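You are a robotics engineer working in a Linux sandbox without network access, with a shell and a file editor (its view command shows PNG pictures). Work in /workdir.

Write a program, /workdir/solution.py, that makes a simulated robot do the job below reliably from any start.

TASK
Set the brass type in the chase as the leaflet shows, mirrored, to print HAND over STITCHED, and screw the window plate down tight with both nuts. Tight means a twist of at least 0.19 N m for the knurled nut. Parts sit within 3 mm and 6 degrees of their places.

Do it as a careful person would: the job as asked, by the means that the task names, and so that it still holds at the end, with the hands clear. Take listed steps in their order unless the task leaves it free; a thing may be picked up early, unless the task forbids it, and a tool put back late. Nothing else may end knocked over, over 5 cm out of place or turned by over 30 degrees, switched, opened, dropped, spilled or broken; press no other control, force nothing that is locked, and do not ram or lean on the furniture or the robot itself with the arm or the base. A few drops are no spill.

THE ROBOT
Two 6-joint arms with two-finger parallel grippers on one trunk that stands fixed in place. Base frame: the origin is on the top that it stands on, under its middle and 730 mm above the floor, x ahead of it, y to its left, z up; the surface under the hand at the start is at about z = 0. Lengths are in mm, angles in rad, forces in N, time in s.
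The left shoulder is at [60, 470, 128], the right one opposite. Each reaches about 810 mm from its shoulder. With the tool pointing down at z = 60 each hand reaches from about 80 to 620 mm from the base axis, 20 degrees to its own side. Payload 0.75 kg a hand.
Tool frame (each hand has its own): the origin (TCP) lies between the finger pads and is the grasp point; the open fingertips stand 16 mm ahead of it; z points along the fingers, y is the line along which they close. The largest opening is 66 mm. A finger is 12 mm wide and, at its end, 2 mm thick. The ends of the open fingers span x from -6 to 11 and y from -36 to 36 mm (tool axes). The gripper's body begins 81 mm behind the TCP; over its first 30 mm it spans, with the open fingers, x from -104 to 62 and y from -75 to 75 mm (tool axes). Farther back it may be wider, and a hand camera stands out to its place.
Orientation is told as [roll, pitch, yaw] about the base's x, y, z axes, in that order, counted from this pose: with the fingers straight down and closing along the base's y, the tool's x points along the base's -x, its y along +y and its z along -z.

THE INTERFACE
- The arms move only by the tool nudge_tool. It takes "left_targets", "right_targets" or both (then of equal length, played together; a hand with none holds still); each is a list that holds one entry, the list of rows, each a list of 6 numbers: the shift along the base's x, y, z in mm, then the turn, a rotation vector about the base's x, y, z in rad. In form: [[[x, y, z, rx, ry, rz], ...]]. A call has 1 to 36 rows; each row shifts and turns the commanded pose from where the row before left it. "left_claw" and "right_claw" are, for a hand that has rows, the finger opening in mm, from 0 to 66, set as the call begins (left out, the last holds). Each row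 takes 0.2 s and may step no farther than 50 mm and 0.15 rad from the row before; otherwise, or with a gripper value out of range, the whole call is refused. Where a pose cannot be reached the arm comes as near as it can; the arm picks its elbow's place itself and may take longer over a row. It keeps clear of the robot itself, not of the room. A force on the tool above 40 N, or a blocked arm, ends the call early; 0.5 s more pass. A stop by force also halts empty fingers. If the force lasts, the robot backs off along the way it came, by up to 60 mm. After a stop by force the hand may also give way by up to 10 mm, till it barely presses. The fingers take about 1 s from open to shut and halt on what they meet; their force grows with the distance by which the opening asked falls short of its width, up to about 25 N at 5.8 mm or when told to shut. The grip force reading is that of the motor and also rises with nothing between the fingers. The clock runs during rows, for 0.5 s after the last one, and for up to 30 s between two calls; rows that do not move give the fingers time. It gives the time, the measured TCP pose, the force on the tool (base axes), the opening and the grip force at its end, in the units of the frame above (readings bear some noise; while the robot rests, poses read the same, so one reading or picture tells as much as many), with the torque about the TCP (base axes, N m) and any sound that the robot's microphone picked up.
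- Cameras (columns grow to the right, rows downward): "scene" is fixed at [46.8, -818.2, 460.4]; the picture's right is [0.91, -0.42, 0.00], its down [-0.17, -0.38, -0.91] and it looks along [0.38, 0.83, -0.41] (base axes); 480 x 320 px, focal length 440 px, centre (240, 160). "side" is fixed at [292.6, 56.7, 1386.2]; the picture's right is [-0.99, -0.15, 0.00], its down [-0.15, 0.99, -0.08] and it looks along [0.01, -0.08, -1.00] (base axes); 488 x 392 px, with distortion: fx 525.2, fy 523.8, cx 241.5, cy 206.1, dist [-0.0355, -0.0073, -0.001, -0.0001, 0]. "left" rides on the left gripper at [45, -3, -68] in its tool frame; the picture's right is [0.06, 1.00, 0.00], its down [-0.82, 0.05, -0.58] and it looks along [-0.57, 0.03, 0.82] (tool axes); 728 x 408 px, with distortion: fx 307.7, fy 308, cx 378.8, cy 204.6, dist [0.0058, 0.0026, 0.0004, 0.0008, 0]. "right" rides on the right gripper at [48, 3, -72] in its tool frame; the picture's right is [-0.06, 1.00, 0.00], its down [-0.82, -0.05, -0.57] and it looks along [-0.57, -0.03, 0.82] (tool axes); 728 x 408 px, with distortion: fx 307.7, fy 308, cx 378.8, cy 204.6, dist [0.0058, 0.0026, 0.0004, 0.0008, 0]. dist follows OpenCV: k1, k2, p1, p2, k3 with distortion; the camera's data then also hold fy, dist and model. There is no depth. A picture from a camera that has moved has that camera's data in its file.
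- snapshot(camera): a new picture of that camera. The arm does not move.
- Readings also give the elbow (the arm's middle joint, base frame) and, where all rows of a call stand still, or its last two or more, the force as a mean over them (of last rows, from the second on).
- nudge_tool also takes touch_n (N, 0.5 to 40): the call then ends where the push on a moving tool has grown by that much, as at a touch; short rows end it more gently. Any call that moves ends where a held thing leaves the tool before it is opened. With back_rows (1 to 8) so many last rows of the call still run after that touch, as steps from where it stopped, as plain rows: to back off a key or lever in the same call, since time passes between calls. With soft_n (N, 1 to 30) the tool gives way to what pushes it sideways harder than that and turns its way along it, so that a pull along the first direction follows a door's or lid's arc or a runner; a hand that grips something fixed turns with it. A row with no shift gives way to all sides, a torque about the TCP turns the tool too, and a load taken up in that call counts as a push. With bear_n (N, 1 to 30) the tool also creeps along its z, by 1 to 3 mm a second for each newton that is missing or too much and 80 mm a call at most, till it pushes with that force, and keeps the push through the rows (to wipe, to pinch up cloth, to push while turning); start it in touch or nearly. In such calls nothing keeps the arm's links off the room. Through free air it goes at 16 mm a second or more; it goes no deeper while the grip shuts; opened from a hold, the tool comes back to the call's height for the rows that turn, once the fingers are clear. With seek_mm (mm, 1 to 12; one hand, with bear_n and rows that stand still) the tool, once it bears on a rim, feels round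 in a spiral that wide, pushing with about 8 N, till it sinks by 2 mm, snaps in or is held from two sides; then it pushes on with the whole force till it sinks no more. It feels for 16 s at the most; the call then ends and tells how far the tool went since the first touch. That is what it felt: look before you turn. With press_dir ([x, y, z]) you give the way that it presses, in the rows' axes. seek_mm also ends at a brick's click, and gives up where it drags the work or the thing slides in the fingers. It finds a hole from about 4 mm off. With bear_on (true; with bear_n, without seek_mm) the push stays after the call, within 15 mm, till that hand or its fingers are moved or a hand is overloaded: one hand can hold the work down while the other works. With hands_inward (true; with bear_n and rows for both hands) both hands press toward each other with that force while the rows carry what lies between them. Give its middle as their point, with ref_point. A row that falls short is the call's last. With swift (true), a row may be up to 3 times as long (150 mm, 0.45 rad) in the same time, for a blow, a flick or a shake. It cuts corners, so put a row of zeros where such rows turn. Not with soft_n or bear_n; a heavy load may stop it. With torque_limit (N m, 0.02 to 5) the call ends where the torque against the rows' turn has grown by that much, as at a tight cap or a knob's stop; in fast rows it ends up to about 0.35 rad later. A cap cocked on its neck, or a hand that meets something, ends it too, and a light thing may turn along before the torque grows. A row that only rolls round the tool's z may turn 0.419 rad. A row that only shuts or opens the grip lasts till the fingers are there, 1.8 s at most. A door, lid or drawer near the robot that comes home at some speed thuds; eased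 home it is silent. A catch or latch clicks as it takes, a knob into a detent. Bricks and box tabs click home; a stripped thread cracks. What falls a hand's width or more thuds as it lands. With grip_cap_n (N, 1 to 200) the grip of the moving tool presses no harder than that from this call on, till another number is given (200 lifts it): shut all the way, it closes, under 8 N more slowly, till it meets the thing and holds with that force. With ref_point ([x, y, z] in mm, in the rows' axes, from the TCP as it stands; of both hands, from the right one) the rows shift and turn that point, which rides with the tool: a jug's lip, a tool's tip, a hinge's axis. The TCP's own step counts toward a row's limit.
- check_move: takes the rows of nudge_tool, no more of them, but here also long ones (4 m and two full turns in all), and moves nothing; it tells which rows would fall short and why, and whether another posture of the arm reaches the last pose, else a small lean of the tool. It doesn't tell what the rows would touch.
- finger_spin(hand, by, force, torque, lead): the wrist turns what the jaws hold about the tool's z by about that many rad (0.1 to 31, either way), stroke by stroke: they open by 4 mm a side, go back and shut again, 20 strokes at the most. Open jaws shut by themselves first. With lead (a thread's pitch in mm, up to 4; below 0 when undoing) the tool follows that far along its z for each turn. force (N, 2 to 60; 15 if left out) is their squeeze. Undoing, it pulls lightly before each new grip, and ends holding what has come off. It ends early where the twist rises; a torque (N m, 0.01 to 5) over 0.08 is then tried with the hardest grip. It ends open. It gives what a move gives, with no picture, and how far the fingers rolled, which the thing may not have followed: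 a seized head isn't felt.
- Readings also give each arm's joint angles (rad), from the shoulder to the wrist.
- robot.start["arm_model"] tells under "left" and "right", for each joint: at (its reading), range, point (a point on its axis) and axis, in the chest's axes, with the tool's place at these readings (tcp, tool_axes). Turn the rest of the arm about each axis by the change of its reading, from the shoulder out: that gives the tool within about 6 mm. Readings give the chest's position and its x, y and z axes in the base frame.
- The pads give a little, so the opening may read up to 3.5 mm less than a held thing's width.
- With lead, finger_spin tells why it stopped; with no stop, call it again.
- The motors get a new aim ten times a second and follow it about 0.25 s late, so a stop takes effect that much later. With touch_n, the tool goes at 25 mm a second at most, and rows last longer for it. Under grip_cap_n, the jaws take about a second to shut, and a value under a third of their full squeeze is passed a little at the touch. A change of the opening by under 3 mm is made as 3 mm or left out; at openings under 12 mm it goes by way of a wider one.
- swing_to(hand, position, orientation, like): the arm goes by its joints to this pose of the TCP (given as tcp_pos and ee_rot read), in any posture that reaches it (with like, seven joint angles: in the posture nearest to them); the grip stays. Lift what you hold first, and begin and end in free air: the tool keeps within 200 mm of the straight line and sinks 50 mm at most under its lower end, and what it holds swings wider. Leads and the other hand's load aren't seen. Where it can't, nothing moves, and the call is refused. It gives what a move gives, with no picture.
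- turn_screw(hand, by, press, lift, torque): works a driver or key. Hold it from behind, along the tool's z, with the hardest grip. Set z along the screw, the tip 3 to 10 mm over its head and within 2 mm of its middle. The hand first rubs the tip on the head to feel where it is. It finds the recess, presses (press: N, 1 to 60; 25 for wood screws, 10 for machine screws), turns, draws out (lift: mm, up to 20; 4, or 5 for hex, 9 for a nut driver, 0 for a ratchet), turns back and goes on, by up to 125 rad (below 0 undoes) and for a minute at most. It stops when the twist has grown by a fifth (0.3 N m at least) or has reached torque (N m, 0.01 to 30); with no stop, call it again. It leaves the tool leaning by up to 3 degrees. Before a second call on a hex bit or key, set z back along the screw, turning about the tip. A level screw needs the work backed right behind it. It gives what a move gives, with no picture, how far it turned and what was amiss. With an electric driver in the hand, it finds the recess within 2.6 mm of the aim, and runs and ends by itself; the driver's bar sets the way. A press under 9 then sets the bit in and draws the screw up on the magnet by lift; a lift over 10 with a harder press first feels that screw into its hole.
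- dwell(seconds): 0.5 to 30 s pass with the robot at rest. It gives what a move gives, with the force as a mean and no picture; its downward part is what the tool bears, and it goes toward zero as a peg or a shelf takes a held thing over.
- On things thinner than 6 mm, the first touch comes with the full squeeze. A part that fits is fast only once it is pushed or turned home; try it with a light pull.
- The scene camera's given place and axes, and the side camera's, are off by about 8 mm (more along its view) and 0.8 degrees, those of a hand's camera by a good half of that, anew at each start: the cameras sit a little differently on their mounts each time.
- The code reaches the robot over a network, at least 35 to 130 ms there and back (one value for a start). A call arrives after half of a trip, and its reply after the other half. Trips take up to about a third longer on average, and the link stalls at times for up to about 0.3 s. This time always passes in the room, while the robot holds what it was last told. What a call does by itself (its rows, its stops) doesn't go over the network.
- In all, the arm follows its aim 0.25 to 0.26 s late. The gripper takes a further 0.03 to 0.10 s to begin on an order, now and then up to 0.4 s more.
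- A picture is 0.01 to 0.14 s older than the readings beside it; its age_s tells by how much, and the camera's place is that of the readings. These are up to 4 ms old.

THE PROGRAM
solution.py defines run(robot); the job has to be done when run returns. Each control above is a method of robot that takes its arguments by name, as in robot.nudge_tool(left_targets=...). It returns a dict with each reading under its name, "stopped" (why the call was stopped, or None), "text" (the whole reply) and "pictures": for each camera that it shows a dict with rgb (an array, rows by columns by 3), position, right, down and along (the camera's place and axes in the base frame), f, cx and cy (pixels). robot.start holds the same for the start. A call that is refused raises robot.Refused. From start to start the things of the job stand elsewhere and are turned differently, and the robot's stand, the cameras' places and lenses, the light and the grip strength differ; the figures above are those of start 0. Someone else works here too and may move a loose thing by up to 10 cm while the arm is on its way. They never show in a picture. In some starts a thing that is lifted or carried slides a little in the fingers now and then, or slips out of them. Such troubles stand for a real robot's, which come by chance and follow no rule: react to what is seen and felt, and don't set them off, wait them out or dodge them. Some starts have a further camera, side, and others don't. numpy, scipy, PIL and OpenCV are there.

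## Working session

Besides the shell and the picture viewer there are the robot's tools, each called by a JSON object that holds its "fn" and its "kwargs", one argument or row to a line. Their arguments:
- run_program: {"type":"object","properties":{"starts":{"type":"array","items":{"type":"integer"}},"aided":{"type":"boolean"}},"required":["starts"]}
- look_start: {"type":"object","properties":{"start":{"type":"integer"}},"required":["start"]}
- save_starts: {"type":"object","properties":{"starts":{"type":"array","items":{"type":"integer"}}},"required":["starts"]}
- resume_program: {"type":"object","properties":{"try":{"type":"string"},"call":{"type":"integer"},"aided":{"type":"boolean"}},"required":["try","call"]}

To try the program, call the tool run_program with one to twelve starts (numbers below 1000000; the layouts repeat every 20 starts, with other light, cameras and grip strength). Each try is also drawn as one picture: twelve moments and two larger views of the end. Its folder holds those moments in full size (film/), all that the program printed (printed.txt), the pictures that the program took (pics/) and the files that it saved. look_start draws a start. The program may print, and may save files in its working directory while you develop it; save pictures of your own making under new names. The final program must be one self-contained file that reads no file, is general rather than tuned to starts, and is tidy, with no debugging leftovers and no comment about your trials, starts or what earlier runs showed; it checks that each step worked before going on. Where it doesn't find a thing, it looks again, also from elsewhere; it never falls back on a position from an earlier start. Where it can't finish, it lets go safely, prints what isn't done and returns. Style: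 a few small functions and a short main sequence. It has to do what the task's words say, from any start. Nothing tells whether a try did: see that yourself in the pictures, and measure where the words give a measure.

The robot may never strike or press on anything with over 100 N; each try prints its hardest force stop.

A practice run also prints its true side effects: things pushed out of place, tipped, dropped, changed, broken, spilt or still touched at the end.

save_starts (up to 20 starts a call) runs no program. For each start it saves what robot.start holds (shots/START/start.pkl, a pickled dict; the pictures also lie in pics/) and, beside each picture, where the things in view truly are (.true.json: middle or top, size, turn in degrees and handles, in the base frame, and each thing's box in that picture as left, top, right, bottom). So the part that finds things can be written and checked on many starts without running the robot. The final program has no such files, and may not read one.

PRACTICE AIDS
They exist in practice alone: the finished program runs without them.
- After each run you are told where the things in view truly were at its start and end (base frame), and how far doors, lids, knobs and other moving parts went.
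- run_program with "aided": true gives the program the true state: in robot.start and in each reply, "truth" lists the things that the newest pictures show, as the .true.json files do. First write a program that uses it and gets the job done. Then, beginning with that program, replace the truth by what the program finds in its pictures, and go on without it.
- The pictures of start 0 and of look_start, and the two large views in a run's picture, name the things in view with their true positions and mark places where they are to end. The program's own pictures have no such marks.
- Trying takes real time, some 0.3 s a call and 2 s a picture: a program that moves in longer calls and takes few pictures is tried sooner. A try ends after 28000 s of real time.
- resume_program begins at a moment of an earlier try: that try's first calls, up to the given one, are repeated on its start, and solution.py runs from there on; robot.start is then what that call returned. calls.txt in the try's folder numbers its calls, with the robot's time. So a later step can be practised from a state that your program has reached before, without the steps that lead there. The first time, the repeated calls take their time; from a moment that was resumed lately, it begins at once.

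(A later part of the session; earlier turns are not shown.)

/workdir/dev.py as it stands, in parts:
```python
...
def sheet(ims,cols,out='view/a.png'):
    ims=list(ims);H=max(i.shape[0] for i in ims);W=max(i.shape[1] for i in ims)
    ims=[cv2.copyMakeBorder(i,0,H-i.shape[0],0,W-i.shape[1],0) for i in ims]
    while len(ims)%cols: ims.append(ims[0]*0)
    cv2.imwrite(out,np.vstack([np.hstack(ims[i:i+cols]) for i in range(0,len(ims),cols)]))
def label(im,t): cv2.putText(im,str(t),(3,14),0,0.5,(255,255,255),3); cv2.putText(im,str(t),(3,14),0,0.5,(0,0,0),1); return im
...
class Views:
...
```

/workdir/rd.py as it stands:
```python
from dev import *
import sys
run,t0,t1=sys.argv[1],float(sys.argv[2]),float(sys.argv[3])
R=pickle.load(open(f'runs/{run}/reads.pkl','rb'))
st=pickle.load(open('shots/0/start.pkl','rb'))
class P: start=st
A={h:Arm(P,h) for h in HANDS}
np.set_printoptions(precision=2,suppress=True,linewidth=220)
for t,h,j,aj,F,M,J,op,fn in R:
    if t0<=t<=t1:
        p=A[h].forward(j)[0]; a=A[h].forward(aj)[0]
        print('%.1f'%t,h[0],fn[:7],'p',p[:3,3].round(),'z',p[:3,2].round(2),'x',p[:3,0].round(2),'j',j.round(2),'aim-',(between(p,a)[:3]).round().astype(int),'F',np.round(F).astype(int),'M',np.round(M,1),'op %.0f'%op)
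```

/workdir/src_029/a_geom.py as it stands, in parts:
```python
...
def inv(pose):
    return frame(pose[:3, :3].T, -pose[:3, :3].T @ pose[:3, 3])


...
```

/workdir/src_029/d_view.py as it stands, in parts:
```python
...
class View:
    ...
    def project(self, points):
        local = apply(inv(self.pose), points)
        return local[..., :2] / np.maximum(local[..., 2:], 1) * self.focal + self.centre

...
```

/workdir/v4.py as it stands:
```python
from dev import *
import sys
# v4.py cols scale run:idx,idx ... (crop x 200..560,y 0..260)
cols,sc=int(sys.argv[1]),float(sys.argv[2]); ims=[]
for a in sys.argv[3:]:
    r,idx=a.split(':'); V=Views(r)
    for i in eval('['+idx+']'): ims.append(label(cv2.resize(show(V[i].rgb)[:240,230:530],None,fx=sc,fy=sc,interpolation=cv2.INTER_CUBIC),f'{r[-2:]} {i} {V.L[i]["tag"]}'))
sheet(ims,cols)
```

```bash
cd /workdir && for s in 5 12 13; do echo "=== $s"; sed -n '/== nut 17/,$p' runs/030_start$s/trace.txt | grep -E "^==|TROUBLE|TIGHTEN|NUT|ROLL|ASIDE|pick|sight|SEARCH|GRIP" | head -150| cut -c1-200 | awk '{ if ($1=="NUT") printf("%s:%s ", $2,$6); else if ($1=="TIGHTEN") printf("T(%s) ", substr($2,1,1)); else print "\n" substr($0,1,130) }' | grep -v '^$' | head -50; done
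```

```text
=== 5
== nut 17  t=729 view 211 real 1392 cpu 86
  sight v211 nut~0.6 [  86  -15   11 -175] 0.93 -> nut~0.6 [  94   -8   16 -178] 0.92
  sight v212 nut~0.6 [  94   -8   16 -178] 0.92 -> nut~0.6 [ 81   1  17 169] 0.91
   TROUBLE it found no way there; nothing moved
  sight v213 nut~0.6 [ 81   1  17 169] 0.91 -> nut~0.7 [ 96  -8  15 176] 0.84
  pick left cost 7.10 direct 1 lean None op 40 x [-9.8  0.1  1.7] z [ 1.7 -0.   9.8]
   TROUBLE the hand does not get to the nut
   TROUBLE it found no way there; nothing moved
  sight v220 nut~0.7 [ 96  -8  15 176] 0.84 -> nut~0.7 [  94    3   24 -179] 0.90
  sight v221 nut~0.7 [  94    3   24 -179] 0.90 -> nut~0.7 [  87  -11    9 -175] 0.90
   TROUBLE it found no way there; nothing moved
  sight v222 nut~0.7 [  87  -11    9 -175] 0.90 -> nut~0.7 [ 85   1  20 179] 0.96
   TROUBLE it found no way there; nothing moved
  sight v223 nut~0.7 [ 85   1  20 179] 0.96 -> nut~0.8 [  85    3   20 -179] 0.95
   TROUBLE it found no way there; nothing moved
  sight v224 nut~0.8 [  85    3   20 -179] 0.95 -> nut~0.8 [ 85   3  20 178] 0.94
   TROUBLE it found no way there; nothing moved
  sight v225 nut~0.8 [ 85   3  20 178] 0.94 -> nut~0.8 [ 84   2  19 177] 0.95
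   TROUBLE it found no way there; nothing moved
  sight v226 nut~0.8 [ 84   2  19 177] 0.95 -> nut~0.8 [ 84   3  19 177] 0.94
   TROUBLE it found no way there; nothing moved
  sight v227 nut~0.8 [ 84   3  19 177] 0.94 -> nut~0.8 [ 85   3  20 179] 0.94
   TROUBLE it found no way there; nothing moved
  sight v228 nut~0.8 [ 85   3  20 179] 0.94 -> nut~0.8 [ 85   3  19 179] 0.95
   TROUBLE it found no way there; nothing moved
  sight v229 nut~0.8 [ 85   3  19 179] 0.95 -> nut~0.8 [ 84   3  19 179] 0.94
   TROUBLE it found no way there; nothing moved
  sight v230 nut~0.8 [ 84   3  19 179] 0.94 -> nut~0.8 [ 85   3  21 179] 0.94
   TROUBLE it found no way there; nothing moved
  sight v231 nut~0.8 [ 85   3  21 179] 0.94 -> nut~0.8 [ 84   3  19 179] 0.95
   TROUBLE None
=== 12
== nut 17  t=746 view 212 real 1384 cpu 96
  sight v212 nut [107 196   8  -3] 1.00 -> nut [115 187  17  -1] 0.94
  pick left cost 6.27 direct 1 lean None op 40 x [ -0.1 -10.   -0.7] z [-0.6 -0.7 10. ]
v223:6.1 v224:5.2 v225:4.3 v226:3.4 v227:2.6 v228:1.6 T(F) v229:1.0 T(F) v230:0.4 T(T) 
== nut 18  t=890 view 231 real 1683 cpu 103
  sight v231 nut~0.2 [ 97 -46  18 -15] 0.92 -> nut~0.1 [ 79 -44  27 -22] 0.65
  sight v232 nut~0.1 [ 79 -44  27 -22] 0.65 -> nut~0.1 [ 89 -44  10 -27] 0.72
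  pick right cost 3.28 direct 1 lean None op 35 x [ 9.7 -1.7 -1.7] z [ 1.7 -0.3  9.8]
  ASIDE v237 nut [ 260 -100   19 -120] 1.00
  sight v238 nut [ 260 -100   19 -120] 1.00 -> nut [ 265 -109   19   -2] 0.98
  pick right cost 0.05 direct 1 lean None op 40 x [8.8 4.7 0.9] z [-1.  -0.2 10. ]
v247:6.3 
   TROUBLE the nut is not on its stud
  sight v248 nut [ 311  -79   41 -176] 0.00 -> nut [315 -79  40   1] 0.99
  sight v249 nut [315 -79  40   1] 0.99 -> nut [314 -79  40   2] 1.00
v253:0.8 T(F) v255:0.6 T(F) v257:0.7 T(F) v261:0.7 T(F) v263:0.8 T(F) v266:0.7 T(F) v268:0.8 T(F) v270:0.7 T(F) v272:0.7 T(F) v274:0.7 T(F) v276:0.8 T(F) v278:0.8 T(F) v280:0.8 T(F) v282:0.7 T(F) v284:0.7 T(F) v286:0.6 T(F) v288:0.7 T(F) v290:0.7 T(F) v292:0.7 T(F) v294:0.7 T(F) v297:0.7 T(F) v302:0.8 T(F) v306:0.7 T(F) v309:0.8 T(F) v313:0.7 T(F) v315:0.6 T(F) v317:0.6 T(F) v319:0.7 T(F) v321:0.6 T(F) v323:0.7 T(F) v325:0.7 T(F) v330:0.7 T(F) v333:0.7 T(F) v335:0.7 T(F) v340:0.8 T(F) v342:0.8 T(F) v344:0.6 T(F) v349:0.7 T(F) v353:0.7 T(F) v357:0.7 T(F) v361:0.8 T(F) v363:0.7 T(F) v367:0.7 T(F) v374:0.7 T(F) v376:0.7 T(F) v379:0.8 T(F) v381:0.6 T(F) v385:0.6 T(F) v387:0.8 T(F) v389:0.8 T(F) v391:0.7 T(F) v394:0.8 T(F) v396:0.7 T(F) v401:0.7 T(F) v403:0.7 T(F) v405:0.5 T(F) v407:0.7 T(F) v410:0.8 T(F) v414:0.7 T(F) v417:0.7 T(F) v419:6.3 
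   TROUBLE the nut is not on its stud
  sight v420 nut [ 313  -76   41 -175] 0.00 -> nut [316 -76  40  -2] 1.00
v424:0.7 T(F) 
=== 13
== nut 17  t=939 view 242 real 1653 cpu 103
  sight v242 nut [  80   52    4 -122] 0.98 -> nut [ 94  40   9 125] 0.96
  sight v243 nut [ 94  40   9 125] 0.96 -> nut [75 23  5 -4] 0.94
  sight v244 nut [75 23  5 -4] 0.94 -> nut [  94   44    5 -112] 0.99
  sight v245 nut [  94   44    5 -112] 0.99 -> nut [93 41  6  2] 0.95
  pick left cost 0.33 direct 1 lean None op 40 x [10.   0.3  0.3] z [-0.3 -0.8 10. ]
v259:0.9 T(F) v262:0.9 T(F) v264:0.7 T(F) v267:0.8 T(F) v270:0.7 T(F) v272:0.7 T(F) v274:0.8 T(F) v278:0.8 T(F) v280:0.8 T(F) v282:0.7 T(F) v285:0.7 T(F) v287:0.7 T(F) v288:0.6 T(F) v291:0.7 T(F) v293:0.8 T(F) v295:0.7 T(F) v297:0.7 T(F) v299:0.7 T(F) v300:0.7 T(F) v302:0.7 T(F) v305:0.7 T(F) v307:0.8 T(F) v311:0.7 T(F) v313:0.7 T(F) v315:0.8 T(F) v317:0.7 T(F) v319:0.6 T(F) v322:0.6 T(F) v324:0.7 T(F) v325:0.6 T(F) v327:0.8 T(F) v329:0.7 T(F) v332:0.7 T(F) v333:0.7 T(F) v335:0.7 T(F) v337:0.6 T(F) v339:0.7 T(F) v341:0.8 T(F) v343:0.7 T(F) v345:0.7 T(F) v347:0.7 T(F) v350:0.8 T(F) v351:0.6 T(F) v354:0.7 T(F) v355:0.8 T(F) v358:1.0 T(F) v360:1.2 T(F) v363:0.9 T(F) v366:1.0 T(F) v371:0.7 T(F) v375:0.7 T(F) v376:0.8 T(F) v378:0.9 T(F) v379:0.7 T(F) v380:0.8 T(F) v383:0.7 T(F) v387:0.9 T(F) v395:0.8 T(F) v396:0.8 T(F) v399:0.9 T(F) v400:0.9 T(F) v402:0.8 T(F) v408:0.7 T(F) v412:0.8 T(F) v416:0.8 T(F) v417:0.7 T(F) v421:0.8 T(F) v422:0.7 T(F) v426:0.9 T(F) v431:0.8 T(F) v432:0.8 T(F) v434:0.8 T(F) 
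```

```bash
cd /workdir && ./py v4.py 5 1 030_start2:227,230,231,233,235,237,238,239,240,250 030_start1:225,226,227,228,229,230,231,232,233,234
```

```text
(no output)
```

View /workdir/view/a.png

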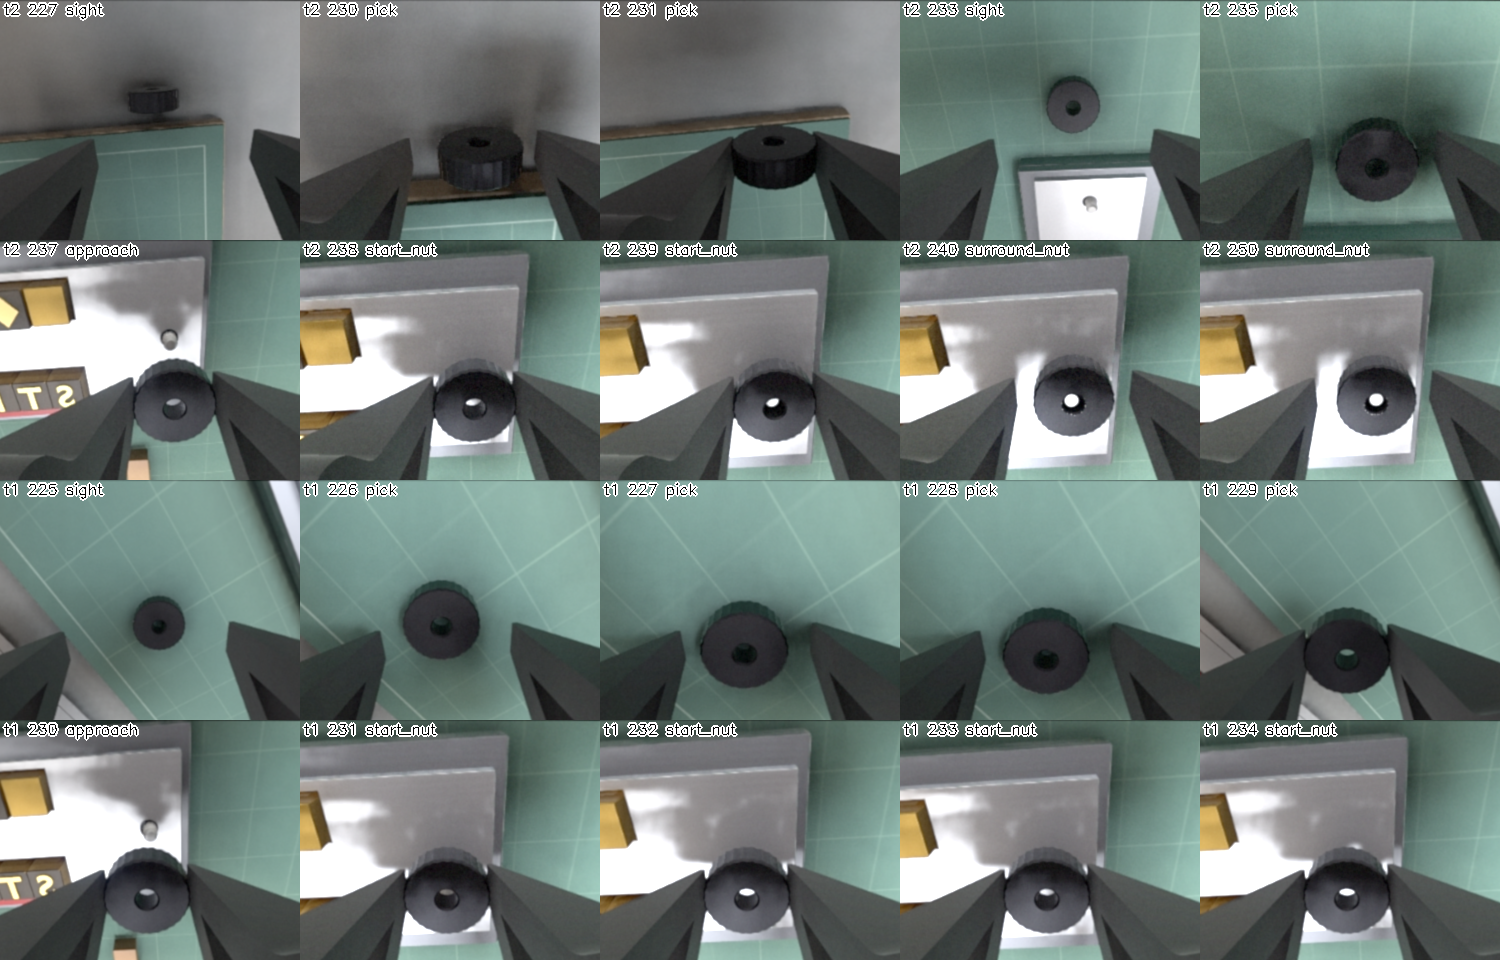

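```bash
cd /workdir && for s in 12 13; do echo "=== $s"; sed -n '/== nut 17/,$p' runs/030_start$s/trace.txt | grep -E "^    v2(4[0-9]|5[0-9]) |NUT v2(4|5)" | cut -c1-150; done; cat > /tmp/a.py <<'E'
from dev import *
ims=[]
for s in (2,12,13,0,1,9,19):
    V=Views(f'030_start{s}'); idx=[i for i,l in enumerate(V.L) if l['tag']=='approach' and l['count']>=17 and l['held']]
    for i in idx[:3]:
        for j in (i-2,i):
            v=V[j]; P=v.hand@inv(V.L[i]['held'][1]); x,y=v.project(P[:3,3]).astype(int)
            im=v.rgb[y-55:y+55,x-55:x+55]; im=np.clip(255*(np.maximum(im[...,::-1],0)/70.)**0.8,0,255).astype(np.uint8)
            ims.append(label(cv2.resize(im,None,fx=2.2,fy=2.2,interpolation=cv2.INTER_CUBIC),f'{s} {j} n{V.L[i]["count"]}'))
sheet(ims,6)
E
./py /tmp/a.py
```

```text
=== 12
    v242 [-6.2  0.3 27.7 -1.6 -5.3 87.9] q 0.71 0.72/403 C [306.4  18.8  28.4  94. ] F [0 0 2]
    v243 [-1.1 -0.7 11.1  0.3 -0.1 90.1] q 0.64 0.77/334 C [305.5  19.7  28.8  94.1] F [ 3  5 -1]
    v244 [-1.8  1.3  7.1  0.2 -0.1 90. ] q 0.64 0.76/299 C [305.1  20.3  29.1  94.1] F [ 0 -2 13]
    v245 [ 0.4 -0.5  2.8  1.2  0.2 89.9] q 0.58 0.76/294 C [304.9  20.   28.9  94.1] F [ -6 -12   1]
    v246 None q 0.00 0.78/343 C [305.2  20.3  28.9  94.1] F [-2 -4 -1]
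    v247 None q 0.00 0.77/339 C [304.7  20.3  29.1  94.2] F [ 4  6 -1]
   NUT v247 h 6.3 -> 6.3 fit [-0.1 -0.   7.2  0.1 -0.   0. ] q 0.29/36 hand [-1.6 -0.6 19.6 -0.2  0.3 -0.4]
    v250 None q 0.00 0.85/591 C [308.   19.6  29.4  93.9] F [ 0 -1  1]
    v251 None q 0.00 0.84/582 C [307.9  19.7  29.4  93.9] F [ 0 -2  1]
    v252 None q 0.00 0.79/342 C [304.8  20.3  29.3  94.2] F [ 0 -1  1]
    v253 None q 0.00 0.78/331 C [304.4  20.6  29.   94.2] F [ 0 -1  2]
   NUT v253 h 6.3 -> 0.8 fit [-0.6 -0.   0.8 -0.   0.1 -0. ] q 0.86/115 hand [-0.4  0.4 14.3  0.2 -0.1  0.1]
    v254 None q 0.00 0.80/374 C [304.9  20.4  29.1  94.2] F [1 1 0]
    v255 None q 0.00 0.77/332 C [304.6  20.1  29.2  94.2] F [ 2  3 -2]
   NUT v255 h 0.8 -> 0.6 fit [-1.1 -0.   0.6 -0.3  0.4 -0. ] q 0.86/115 hand [ 1.7 -0.6 15.1  0.   0.1  0.2]
    v256 None q 0.00 0.79/359 C [304.9  20.4  29.2  94.2] F [1 2 0]
    v257 None q 0.00 0.76/330 C [304.7  20.6  29.2  94.2] F [0 2 0]
   NUT v257 h 0.6 -> 0.7 fit [-1.   0.   0.7 -0.1  0.1 -0. ] q 0.86/116 hand [ 0.7 -0.8 16.6 -0.1  0.   0.1]
    v258 None q 0.00 0.81/382 C [305.1  20.4  29.1  94.2] F [0 0 0]
    v259 None q 0.00 0.75/303 C [304.3  20.6  29.3  94.2] F [-1 -2  3]
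=== 13
    v250 [-1.7  3.7 32.7 -1.1  0.  89.5] q 0.80 0.86/322 C [258.   80.7  40.1 -88.2] F [-1  2 -1]
    v251 [-2.8 -0.4 11.7  0.2 -0.  90. ] q 0.80 0.84/279 C [259.1  79.3  39.7 -88.2] F [ 3 -9 -1]
    v252 [-1.   0.7 12.8 -0.1 -0.2 89.9] q 0.77 0.90/260 C [259.   79.2  39.8 -88.2] F [ 4 -9 -1]
    v253 [-1.3  1.2  7.9  0.2 -0.1 89.9] q 0.84 0.91/248 C [259.4  78.8  40.2 -88.2] F [ 1 -1 14]
    v254 [ 0.7 -1.   1.7  0.4  0.4 89.9] q 0.83 0.80/249 C [259.8  78.5  40.6 -88.2] F [-2  9 -1]
    v255 [ 0.  -1.   0.7  0.5  0.5 89.4] q 0.85 0.78/247 C [259.8  78.4  40.4 -88.2] F [ 2 -9 10]
    v256 [ 0.4  0.1  1.3  0.2  0.5 89.5] q 0.86 0.78/232 C [260.   78.3  40.5 -88.2] F [-2 -2  3]
    v257 None q 0.00 0.73/255 C [259.6  78.2  40.1 -88.2] F [ 0 -1 -1]
    v258 None q 0.00 0.80/277 C [260.1  78.   40.3 -88.3] F [-4  7 -1]
    v259 None q 0.00 0.76/281 C [259.7  78.5  40.5 -88.3] F [-3  8 -1]
   NUT v259 h 6.3 -> 0.9 fit [-0.1 -0.3  0.9  0.   0.1 -0. ] q 0.89/118 hand [-0.5 -0.2 13.3  0.2  0.1  0.1]
```

View /workdir/view/a.png

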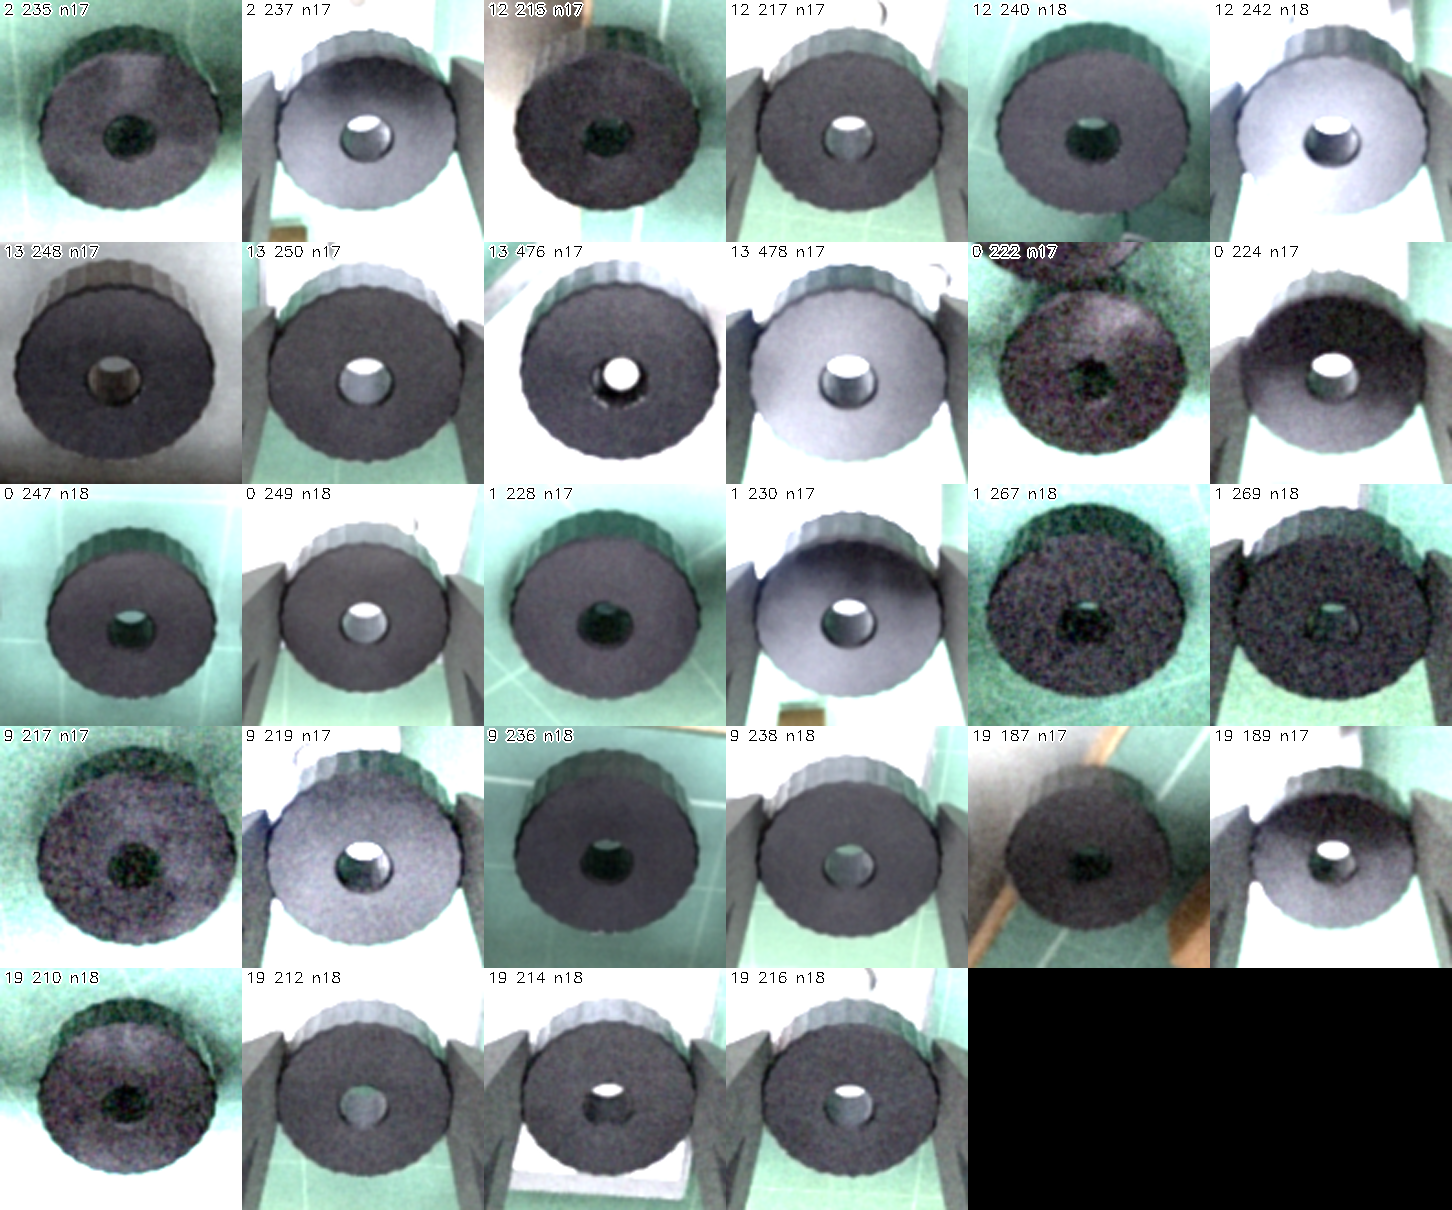

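```bash
cd /workdir && for s in 2 12 13; do echo "=== $s"; sed -n '/== nut 17/,$p' runs/030_start$s/trace.txt | grep -E "^==|TROUBLE|ASIDE|pick|sight|^    v[0-9]+ \[|ROLL" | cut -c1-140 | tail -n +8 | head -60; done
```

```text
=== 2
    v238 [ -1.2  -0.   12.2   1.1   0.6 -89.6] q 0.62 0.71/266 C [250.2  44.6  31.1 -90.1] F [0 1 3]
    v239 [  0.9   0.1   3.9   0.    0.4 -89.9] q 0.55 0.60/240 C [250.8  44.8  31.4 -90.1] F [0 1 2]
   TROUBLE the fingers do not get round the nut
   TROUBLE None
=== 12
    v221 [ 0.4  0.4  5.9 -0.1  0.1 90. ] q 0.87 0.74/257 C [307.   18.1  22.4  91.8] F [-2  1 10]
== nut 18  t=890 view 231 real 1683 cpu 103
  sight v231 nut~0.2 [ 97 -46  18 -15] 0.92 -> nut~0.1 [ 79 -44  27 -22] 0.65
  sight v232 nut~0.1 [ 79 -44  27 -22] 0.65 -> nut~0.1 [ 89 -44  10 -27] 0.72
  pick right cost 3.28 direct 1 lean None op 35 x [ 9.7 -1.7 -1.7] z [ 1.7 -0.3  9.8]
  ASIDE v237 nut [ 260 -100   19 -120] 1.00
  sight v238 nut [ 260 -100   19 -120] 1.00 -> nut [ 265 -109   19   -2] 0.98
  pick right cost 0.05 direct 1 lean None op 40 x [8.8 4.7 0.9] z [-1.  -0.2 10. ]
    v242 [-6.2  0.3 27.7 -1.6 -5.3 87.9] q 0.71 0.72/403 C [306.4  18.8  28.4  94. ] F [0 0 2]
    v243 [-1.1 -0.7 11.1  0.3 -0.1 90.1] q 0.64 0.77/334 C [305.5  19.7  28.8  94.1] F [ 3  5 -1]
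    v244 [-1.8  1.3  7.1  0.2 -0.1 90. ] q 0.64 0.76/299 C [305.1  20.3  29.1  94.1] F [ 0 -2 13]
    v245 [ 0.4 -0.5  2.8  1.2  0.2 89.9] q 0.58 0.76/294 C [304.9  20.   28.9  94.1] F [ -6 -12   1]
   TROUBLE the nut is not on its stud
  sight v248 nut [ 311  -79   41 -176] 0.00 -> nut [315 -79  40   1] 0.99
  sight v249 nut [315 -79  40   1] 0.99 -> nut [314 -79  40   2] 1.00
   TROUBLE the nut is not on its stud
  sight v420 nut [ 313  -76   41 -175] 0.00 -> nut [316 -76  40  -2] 1.00
   TROUBLE None
=== 13
    v251 [-2.8 -0.4 11.7  0.2 -0.  90. ] q 0.80 0.84/279 C [259.1  79.3  39.7 -88.2] F [ 3 -9 -1]
    v252 [-1.   0.7 12.8 -0.1 -0.2 89.9] q 0.77 0.90/260 C [259.   79.2  39.8 -88.2] F [ 4 -9 -1]
    v253 [-1.3  1.2  7.9  0.2 -0.1 89.9] q 0.84 0.91/248 C [259.4  78.8  40.2 -88.2] F [ 1 -1 14]
    v254 [ 0.7 -1.   1.7  0.4  0.4 89.9] q 0.83 0.80/249 C [259.8  78.5  40.6 -88.2] F [-2  9 -1]
    v255 [ 0.  -1.   0.7  0.5  0.5 89.4] q 0.85 0.78/247 C [259.8  78.4  40.4 -88.2] F [ 2 -9 10]
    v256 [ 0.4  0.1  1.3  0.2  0.5 89.5] q 0.86 0.78/232 C [260.   78.3  40.5 -88.2] F [-2 -2  3]
   TROUBLE the nut is not on its stud
  sight v453 nut~0.6 [ 91 352  13 178] 0.98 -> nut~0.6 [ 108  341   21 -178] 0.89
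  pick left cost 4.93 direct 1 lean None op 40 x [-9.5  0.2  3.2] z [ 2.9 -3.7  8.8]
   TROUBLE stopped in row 1 (left hand): the force on the tool passed its limit at 41 N (the readings are from after the stop); the commande
  sight v456 nut~0.6 [ 108  341   21 -178] 0.89 -> nut~0.6 [ 109  347   21 -177] 0.97
  pick left cost 10.29 direct 0 lean 0.56 op 40 x [ 8.7  0.3 -5. ] z [ 4.7 -3.7  8. ]
   TROUBLE stopped in row 1 (left hand): the force on the tool passed its limit at 40 N (the readings are from after the stop); the commande
  sight v457 nut~0.6 [ 109  347   21 -177] 0.97 -> nut~0.6 [107 343  23 177] 0.88
  pick left cost 6.85 direct 1 lean None op 40 x [-9.5 -0.3  3.2] z [ 3.1 -3.5  8.8]
   TROUBLE stopped in row 1 (left hand): the force on the tool passed its limit at 51 N (the readings are from after the stop); the commande
  sight v461 nut~0.6 [107 343  23 177] 0.88 -> nut~0.7 [ 105  342   23 -177] 0.98
  pick left cost 12.27 direct 0 lean 0.56 op 40 x [ 8.7 -0.  -5. ] z [ 4.6 -3.8  8. ]
   TROUBLE stopped in row 2 (left hand): the force on the tool passed its limit at 49 N (the readings are from after the stop); the commande
  sight v464 nut~0.7 [ 105  342   23 -177] 0.98 -> nut~0.6 [ 110  347   21 -178] 0.98
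  pick left cost 14.30 direct 0 lean 0.56 op 40 x [ 8.7  0.3 -5. ] z [ 4.7 -3.8  8. ]
   TROUBLE stopped in row 1 (left hand): the force on the tool passed its limit at 41 N (the readings are from after the stop); the commande
  sight v467 nut~0.6 [ 110  347   21 -178] 0.98 -> nut~0.4 [ 106  344   20 -170] 0.92
  sight v468 nut~0.4 [ 106  344   20 -170] 0.92 -> nut~0.6 [ 111  346   22 -178] 0.97
  pick left cost 16.31 direct 0 lean 0.56 op 40 x [ 8.7  0.3 -5. ] z [ 4.7 -3.8  8. ]
   TROUBLE stopped in row 1 (left hand): the force on the tool passed its limit at 49 N (the readings are from after the stop); the commande
  sight v471 nut~0.6 [ 111  346   22 -178] 0.97 -> nut~0.7 [103 334  27 177] 0.87
  sight v472 nut~0.7 [103 334  27 177] 0.87 -> nut~0.6 [114 348  19 170] 0.96
  sight v473 nut [264 -22  42   2] 0.00 -> nut [257 -37  38  -3] 1.00
  pick right cost 0.70 direct 1 lean None op 40 x [5.3 8.4 0.9] z [-0.5 -0.7 10. ]
    v478 [-10.2  11.8  41.8  -8.2  -0.  -93.8] q 0.70 0.65/365 C [248.   62.4  28.8 -85.1] F [ 0 -1  1]
    v479 [ -3.5   1.6   9.7  -0.8   2.4 -91.7] q 0.64 0.68/217 C [243.9  63.4  30.5 -83.7] F [ 0  0 -3]
    v480 [ -5.    2.8  12.3  -0.6   1.  -89.9] q 0.58 0.77/248 C [244.3  63.9  30.1 -84.5] F [-2 -3 -1]
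    v481 [ -4.9   2.9  14.5  -0.7   1.7 -90.7] q 0.67 0.75/258 C [244.4  64.2  30.7 -84.5] F [ 0  2 -3]
    v482 [ -3.6   3.7  10.4  -0.4   1.6 -90.6] q 0.57 0.75/246 C [244.   63.8  30.3 -84.5] F [-1 -3  0]
    v483 [ -1.2   0.2   7.1  -0.    1.5 -91.3] q 0.65 0.68/187 C [243.2  63.3  30.5 -83.6] F [-2 -5 -1]
    v484 [  0.3  -0.2   2.1  -0.5   0.6 -90.4] q 0.56 0.68/167 C [242.6  63.4  30.2 -83.5] F [0 3 2]
   TROUBLE the fingers do not get round the nut
   TROUBLE None
```

```bash
cd /workdir; ./py rd.py 030_start5 729 900 | cut -c1-175 | head -60; awk '$2>775 && $2<830' runs/030_start5/calls.txt | grep -v check_move | head -40 | tr '\n' ';'
```

```text
729.2 l push p [250.  38. 104.] z [0.08 0.03 1.  ] x [ 0.09 -1.    0.02] j [ 1.12  0.44  1.37  0.08  1.34 -0.38] aim- [ 1 -2 25] F [ 0 -1 -2] M [-0.1 -0.   0. ] op 66
735.1 l push p [110.  17.  73.] z [0.26 0.4  0.88] x [-0.94 -0.09  0.32] j [ 1.31  0.24  1.88  0.54  0.75 -2.03] aim- [-3 -1  2] F [0 0 1] M [ 0.  0. -0.] op 50
738.6 l push p [110.  18. 163.] z [0.25 0.41 0.88] x [-0.94 -0.09  0.32] j [ 1.3   0.12  1.72  0.44  0.98 -1.87] aim- [-1 -2 22] F [ 0  0 -2] M [-0.1  0.   0. ] op 50
741.0 l park p [233. 377. 247.] z [ 0.01 -0.    1.  ] x [ 1.   -0.01 -0.01] j [ 0.49 -0.53  2.    0.    1.68  0.48] aim- [-124 -361  -62] F [ 3 -2  2] M [-0.  -0.1 -0. ] op 50
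748.9 r push p [104.  23.  94.] z [0.1  0.35 0.93] x [-0.98 -0.15  0.16] j [ 1.46  0.86  0.71  0.06  1.94 -1.85] aim- [ 0  0 13] F [1 6 1] M [-0.1  0.  -0. ] op 50
749.6 r push p [104.  23.  93.] z [0.09 0.35 0.93] x [-0.98 -0.15  0.15] j [ 1.46  0.86  0.71  0.06  1.93 -1.85] aim- [ 0  0 15] F [1 6 1] M [-0.1  0.   0. ] op 50
752.6 r push p [104.  26. 152.] z [0.09 0.32 0.94] x [-0.98 -0.15  0.15] j [ 1.46  0.92  0.39  0.07  2.17 -1.83] aim- [ 0 -3 12] F [ -1 -10  -4] M [ 1.  -0.2 -0.1] op 50
755.1 r park p [ 232. -378.  246.] z [0.02 0.01 1.  ] x [ 1.    0.   -0.02] j [ 0.49 -0.52  2.    0.    1.69  0.48] aim- [-128  401  -83] F [3 2 2] M [-0.1  0.1  0. ] op 50
759.5 l push p [ 90.  92. 139.] z [-0.39  0.09  0.92] x [-0.58 -0.8  -0.17] j [ 1.7   0.07  1.84 -0.44  1.22 -0.38] aim- [-37 -71 -54] F [ 1  4 -1] M [0.1 0.  0.1] op 50
761.3 l regain p [ 89.  89. 151.] z [-0.39  0.07  0.92] x [-0.58 -0.79 -0.19] j [ 1.7   0.08  1.79 -0.43  1.28 -0.41] aim- [-37 -68 -46] F [ 0  1 -2] M [-0.1 -0.  -0. ] op 60
762.1 l regain p [ 89.  88. 151.] z [-0.39  0.08  0.92] x [-0.59 -0.79 -0.18] j [ 1.7   0.08  1.79 -0.43  1.27 -0.41] aim- [-36 -67 -47] F [ 0 -3  1] M [ 0.1 -0.   0. ] op 60
768.2 l push p [105.  33.  81.] z [0.26 0.39 0.88] x [-0.94 -0.09  0.32] j [ 1.31  0.19  1.92  0.53  0.77 -2.01] aim- [ 2 -1  1] F [0 0 2] M [ 0.1  0.  -0.1] op 50
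771.6 l push p [98. -6. 52.] z [0.17 0.   0.98] x [-0.98  0.    0.17] j [ 1.42  0.52  1.42  0.18  1.23 -1.79] aim- [ 0 -6  4] F [-1  5 -1] M [-0.1  0.   0. ] op 40
772.9 l push p [92. -4. 40.] z [ 0.15 -0.01  0.99] x [-0.99 -0.01  0.15] j [ 1.44  0.54  1.44  0.16  1.2  -1.75] aim- [-6 -3 -5] F [ 1 -1  1] M [0.1 0.  0. ] op 40
773.8 l push p [89. -5. 39.] z [ 0.16 -0.01  0.99] x [-0.99  0.01  0.16] j [ 1.44  0.54  1.44  0.17  1.2  -1.77] aim- [-11 -10  -3] F [0 2 0] M [ 0. -0.  0.] op 40
774.6 l push p [89. -5. 39.] z [ 0.16 -0.01  0.99] x [-0.99  0.01  0.16] j [ 1.44  0.54  1.43  0.17  1.2  -1.77] aim- [-20 -14  -2] F [0 2 1] M [ 0. -0. -0.] op 40
775.4 l push p [89. -5. 39.] z [ 0.16 -0.01  0.99] x [-0.99  0.01  0.16] j [ 1.44  0.54  1.43  0.17  1.2  -1.77] aim- [-31   0 -25] F [0 2 1] M [ 0. -0.  0.] op 40
776.2 l push p [107.   0.  32.] z [ 0.17 -0.02  0.98] x [-0.98 -0.02  0.17] j [ 1.4   0.55  1.45  0.18  1.2  -1.79] aim- [-24   3 -30] F [-2 -2  7] M [-0.1 -0.  -0. ] op 40
776.9 l push p [107.   0.  32.] z [ 0.18 -0.02  0.98] x [-0.98 -0.03  0.18] j [ 1.4   0.55  1.45  0.18  1.2  -1.79] aim- [-24   7 -35] F [-2 -3 12] M [-0.4 -0.1 -0.1] op 40
778.5 l push p [127.  -8.  32.] z [0.1  0.01 1.  ] x [-0.99 -0.06  0.1 ] j [ 1.39  0.56  1.43  0.1   1.17 -1.73] aim- [-42  -4 -32] F [ 4 12 18] M [-0.2  0.   0.3] op 35
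779.3 l push p [127.  -8.  31.] z [0.09 0.01 1.  ] x [-0.99 -0.07  0.09] j [ 1.39  0.56  1.43  0.1   1.16 -1.72] aim- [-42  -7 -32] F [ 3 18 20] M [-0.1 -0.   0.3] op 34
780.0 l push p [127.  -8.  31.] z [0.09 0.02 1.  ] x [-0.99 -0.07  0.09] j [ 1.39  0.55  1.45  0.1   1.14 -1.72] aim- [-42  -3 -38] F [ 4 16 24] M [-0.2 -0.1  0.2] op 35
781.3 l push p [116.  -5.  30.] z [ 0.08 -0.02  1.  ] x [-0.99 -0.06  0.08] j [ 1.42  0.56  1.42  0.08  1.19 -1.7 ] aim- [-73  -2 -33] F [ 6 10  6] M [-0.2 -0.   0.2] op 39
782.5 l push p [133.  -8.  31.] z [ 0.13 -0.02  0.99] x [-0.99 -0.01  0.13] j [ 1.37  0.59  1.38  0.13  1.22 -1.81] aim- [-35   3 -39] F [-13  14  13] M [-0.4 -0.1 -0.3] op 38
783.9 l push p [145. -13.  58.] z [0.17 0.05 0.98] x [-0.98 -0.07  0.18] j [ 1.32  0.54  1.37  0.19  1.23 -1.8 ] aim- [-60  -1 -12] F [ 3 -7 -1] M [ 0.1  0.  -0. ] op 40
786.4 l push p [95. -7. 35.] z [0.12 0.01 0.99] x [-0.99 -0.04  0.12] j [ 1.45  0.54  1.45  0.13  1.16 -1.71] aim- [-64   2 -27] F [0 1 0] M [-0.1  0.   0. ] op 40
787.1 l push p [95. -7. 35.] z [0.12 0.01 0.99] x [-0.99 -0.04  0.12] j [ 1.45  0.54  1.45  0.13  1.17 -1.71] aim- [-90  -9  -5] F [0 2 0] M [-0.1 -0.   0.1] op 40
787.9 l push p [95. -7. 35.] z [0.12 0.01 0.99] x [-0.99 -0.04  0.12] j [ 1.45  0.54  1.45  0.13  1.17 -1.71] aim- [-96  -8  -5] F [0 2 0] M [-0.1  0.   0. ] op 40
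789.9 l regain p [93. -6. 94.] z [ 0.13 -0.02  0.99] x [-0.99 -0.04  0.13] j [ 1.45  0.49  1.33  0.13  1.36 -1.68] aim- [-94  -9  11] F [-1  0 -2] M [-0.1  0.  -0. ] op 50
790.7 l regain p [94. -7. 95.] z [ 0.13 -0.01  0.99] x [-0.99 -0.04  0.13] j [ 1.45  0.49  1.33  0.13  1.36 -1.68] aim- [-95  -7  10] F [-1 -3  0] M [ 0.1 -0.  -0. ] op 50
793.3 l push p [ 93.  -7. 163.] z [ 0.12 -0.01  0.99] x [-0.99 -0.04  0.12] j [ 1.45  0.44  1.17  0.12  1.55 -1.66] aim- [ 0 -1 24] F [ 0  0 -3] M [-0.1  0.   0. ] op 50
795.6 l park p [233. 377. 247.] z [ 0.02 -0.01  1.  ] x [ 1.   -0.01 -0.02] j [ 0.49 -0.53  2.    0.    1.69  0.48] aim- [-139 -385  -60] F [ 3 -2  3] M [-0.1 -0.1 -0. ] op 50
801.8 r push p [107. -83. 143.] z [-0.26  0.24  0.94] x [-0.84  0.43 -0.34] j [ 1.58  0.29  1.51 -0.26  1.6  -1.04] aim- [-41  93 -60] F [ 0 -5 -1] M [0.1 0.  0. ] op 50
802.6 r push p [107. -83. 143.] z [-0.26  0.24  0.94] x [-0.84  0.43 -0.34] j [ 1.58  0.29  1.51 -0.26  1.6  -1.04] aim- [-41  92 -60] F [ 1 -5 -1] M [ 0.1  0.1 -0. ] op 50
804.4 r regain p [106. -82. 159.] z [-0.26  0.25  0.93] x [-0.84  0.42 -0.35] j [ 1.58  0.29  1.46 -0.26  1.66 -1.06] aim- [-40  91 -56] F [ 0 -4 -1] M [0.1 0.1 0. ] op 60
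805.1 r regain p [106. -82. 159.] z [-0.26  0.25  0.93] x [-0.84  0.42 -0.35] j [ 1.59  0.29  1.46 -0.26  1.66 -1.06] aim- [-40  91 -56] F [0 0 0] M [-0.1 -0.  -0. ] op 60
809.8 r push p [119. -41.  79.] z [ 0.23 -0.4   0.89] x [-0.93  0.18  0.32] j [ 1.28  0.17  1.95  0.51  0.75 -1.94] aim- [0 2 1] F [0 1 3] M [-0.1 -0.   0.1] op 50
812.9 r push p [119. -40. 161.] z [ 0.22 -0.4   0.89] x [-0.93  0.18  0.32] j [ 1.28  0.06  1.8   0.4   0.98 -1.78] aim- [-1  1 22] F [ 0  0 -3] M [ 0.1 -0.  -0. ] op 50
815.2 r park p [ 233. -377.  246.] z [0.01 0.   1.  ] x [ 1.    0.01 -0.01] j [ 0.49 -0.53  2.    0.01  1.68  0.48] aim- [-115  339  -63] F [3 3 2] M [ 0.1 -0.1 -0. ] op 50
823.0 l push p [107. -22. 107.] z [ 0.11 -0.31  0.95] x [-0.98  0.15  0.16] j [ 1.45  0.81  0.75  0.07  1.91 -1.86] aim- [-2 -2 10] F [ 1 -3  1] M [ 0.1  0.1 -0. ] op 50
823.8 l push p [107. -23. 106.] z [ 0.11 -0.31  0.95] x [-0.98  0.15  0.16] j [ 1.45  0.81  0.75  0.07  1.9  -1.86] aim- [-2 -1 11] F [ 1 -3  2] M [ 0.1  0.  -0. ] op 50
827.0 l push p [106. -24. 157.] z [ 0.11 -0.31  0.95] x [-0.98  0.15  0.16] j [ 1.45  0.87  0.47  0.08  2.13 -1.83] aim- [-1  0  7] F [-2  9 -2] M [-0.1 -0.  -0. ] op 50
829.5 l park p [231. 378. 247.] z [ 0.02 -0.01  1.  ] x [ 1.   -0.01 -0.02] j [ 0.49 -0.53  2.   -0.    1.69  0.48] aim- [-126 -402  -83] F [ 2 -2  3] M [-0.   0.1 -0. ] op 50
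834.9 r push p [ 98. -82. 137.] z [-0.27  0.05  0.96] x [-0.8   0.54 -0.25] j [ 1.61  0.17  1.68 -0.28  1.36 -0.88] aim- [-34  70 -56] F [ 0 -5 -1] M [-0.1  0.  -0.1] op 50
836.7 r regain p [ 98. -80. 150.] z [-0.27  0.06  0.96] x [-0.81  0.53 -0.26] j [ 1.61  0.17  1.64 -0.28  1.41 -0.91] aim- [-34  68 -49] F [ 1 -3 -1] M [ 0.1 -0.   0. ] op 60
837.4 r regain p [ 98. -80. 151.] z [-0.27  0.06  0.96] x [-0.81  0.53 -0.26] j [ 1.61  0.17  1.64 -0.28  1.41 -0.91] aim- [-34  68 -50] F [-1 -2 -1] M [0. 0. 0.] op 60
847.1 r push p [ 98. -12.  82.] z [0.18 0.01 0.98] x [ 0.98  0.07 -0.18] j [1.41 0.44 1.45 0.18 1.29 1.29] aim- [-1  2  2] F [0 1 3] M [-0.1 -0.   0. ] op 50
851.0 r push p [ 99. -11. 159.] z [0.18 0.01 0.98] x [ 0.98  0.08 -0.18] j [1.41 0.39 1.28 0.17 1.52 1.32] aim- [-2  0 26] F [ 0  0 -3] M [ 0.1 -0.  -0. ] op 50
852.8 r park p [ 233. -377.  246.] z [0.02 0.01 1.  ] x [ 1.    0.01 -0.02] j [ 0.49 -0.53  2.    0.    1.68  0.48] aim- [-136  366  -61] F [3 2 2] M [ 0.1 -0.1  0. ] op 50
858.4 l push p [101.  57. 119.] z [-0.14 -0.03  0.99] x [-0.86 -0.5  -0.14] j [ 1.54  0.25  1.61 -0.15  1.31 -1.04] aim- [-26 -60 -18] F [1 5 0] M [-0.  0.  0.] op 50
860.2 l regain p [100.  56. 130.] z [-0.15 -0.04  0.99] x [-0.86 -0.49 -0.15] j [ 1.55  0.25  1.58 -0.16  1.36 -1.04] aim- [-25 -59  -9] F [ 0  2 -2] M [-0.1  0.   0. ] op 60
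861.0 l regain p [100.  56. 130.] z [-0.15 -0.04  0.99] x [-0.86 -0.49 -0.15] j [ 1.55  0.25  1.58 -0.16  1.36 -1.04] aim- [-25 -59  -9] F [1 0 0] M [-0.  0. -0.] op 60
864.1 l push p [ 99.  56. 161.] z [-0.15 -0.04  0.99] x [-0.86 -0.49 -0.15] j [ 1.55  0.23  1.5  -0.15  1.44 -1.06] aim- [ 0 -1 20] F [-1  0 -3] M [-0.1  0.   0. ] op 60
866.0 l park p [233. 378. 247.] z [ 0.01 -0.01  1.  ] x [ 1.   -0.01 -0.01] j [ 0.49 -0.53  2.   -0.    1.68  0.48] aim- [-134 -323  -66] F [ 3 -2  2] M [-0.1 -0.1  0. ] op 60
873.8 r push p [102.   2.  93.] z [0.17 0.01 0.98] x [-0.98 -0.04  0.17] j [ 1.41  0.47  1.36  0.17  1.34 -1.81] aim- [-1  1  1] F [1 2 2] M [-0.1 -0.   0. ] op 50
874.5 r push p [101.   1.  91.] z [0.17 0.01 0.98] x [-0.98 -0.04  0.17] j [ 1.41  0.47  1.37  0.17  1.34 -1.81] aim- [0 2 3] F [0 0 2] M [-0.1  0.   0. ] op 50
877.7 r push p [102.   1. 161.] z [0.17 0.   0.99] x [-0.98 -0.04  0.17] j [ 1.41  0.43  1.21  0.17  1.54 -1.78] aim- [ 0  1 25] F [ 0  0 -4] M [0.1 0.  0. ] op 50
880.1 r park p [ 233. -377.  247.] z [0.02 0.01 1.  ] x [ 1.    0.01 -0.02] j [ 0.49 -0.52  2.    0.    1.69  0.48] aim- [-131  379  -61] F [3 3 2] M [ 0.1 -0.1  0. ] op 50
885.7 l push p [100.  58. 119.] z [-0.14 -0.03  0.99] x [-0.84 -0.52 -0.14] j [ 1.54  0.25  1.62 -0.15  1.3  -1.01] aim- [-26 -60 -18] F [0 5 0] M [0. 0. 0.] op 50
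887.5 l regain p [100.  58. 130.] z [-0.15 -0.05  0.99] x [-0.85 -0.51 -0.15] j [ 1.55  0.25  1.58 -0.15  1.36 -1.02] aim- [-25 -60  -9] F [ 0  2 -2] M [-0.1 -0.   0. ] op 60
792 775.4 s nudge_tool;793 776.2 s nudge_tool;794 776.9 s nudge_tool;795 777.0 s snapshot;796 778.5 s nudge_tool;797 779.3 s nudge_tool;798 780.0 s nudge_tool;799 780.1 s snapshot;800 781.3 s nudge_tool;801 782.5 s nudge_tool;802 783.9 s nudge_tool;803 784.0 s snapshot;804 786.4 s nudge_tool;805 787.1 s nudge_tool;806 787.9 s nudge_tool;807 787.9 s snapshot;808 789.9 s nudge_tool;809 790.7 s swing_to;814 793.3 s nudge_tool;815 795.6 s swing_to;816 801.8 s nudge_tool;817 802.6 s nudge_tool;818 804.4 s nudge_tool;819 805.1 s swing_to;828 809.8 s nudge_tool;829 809.8 s snapshot;839 812.9 s nudge_tool;840 815.2 s swing_to;841 823.0 s nudge_tool;842 823.8 s nudge_tool;843 823.8 s snapshot;849 827.0 s nudge_tool;850 829.5 s swing_to;
```

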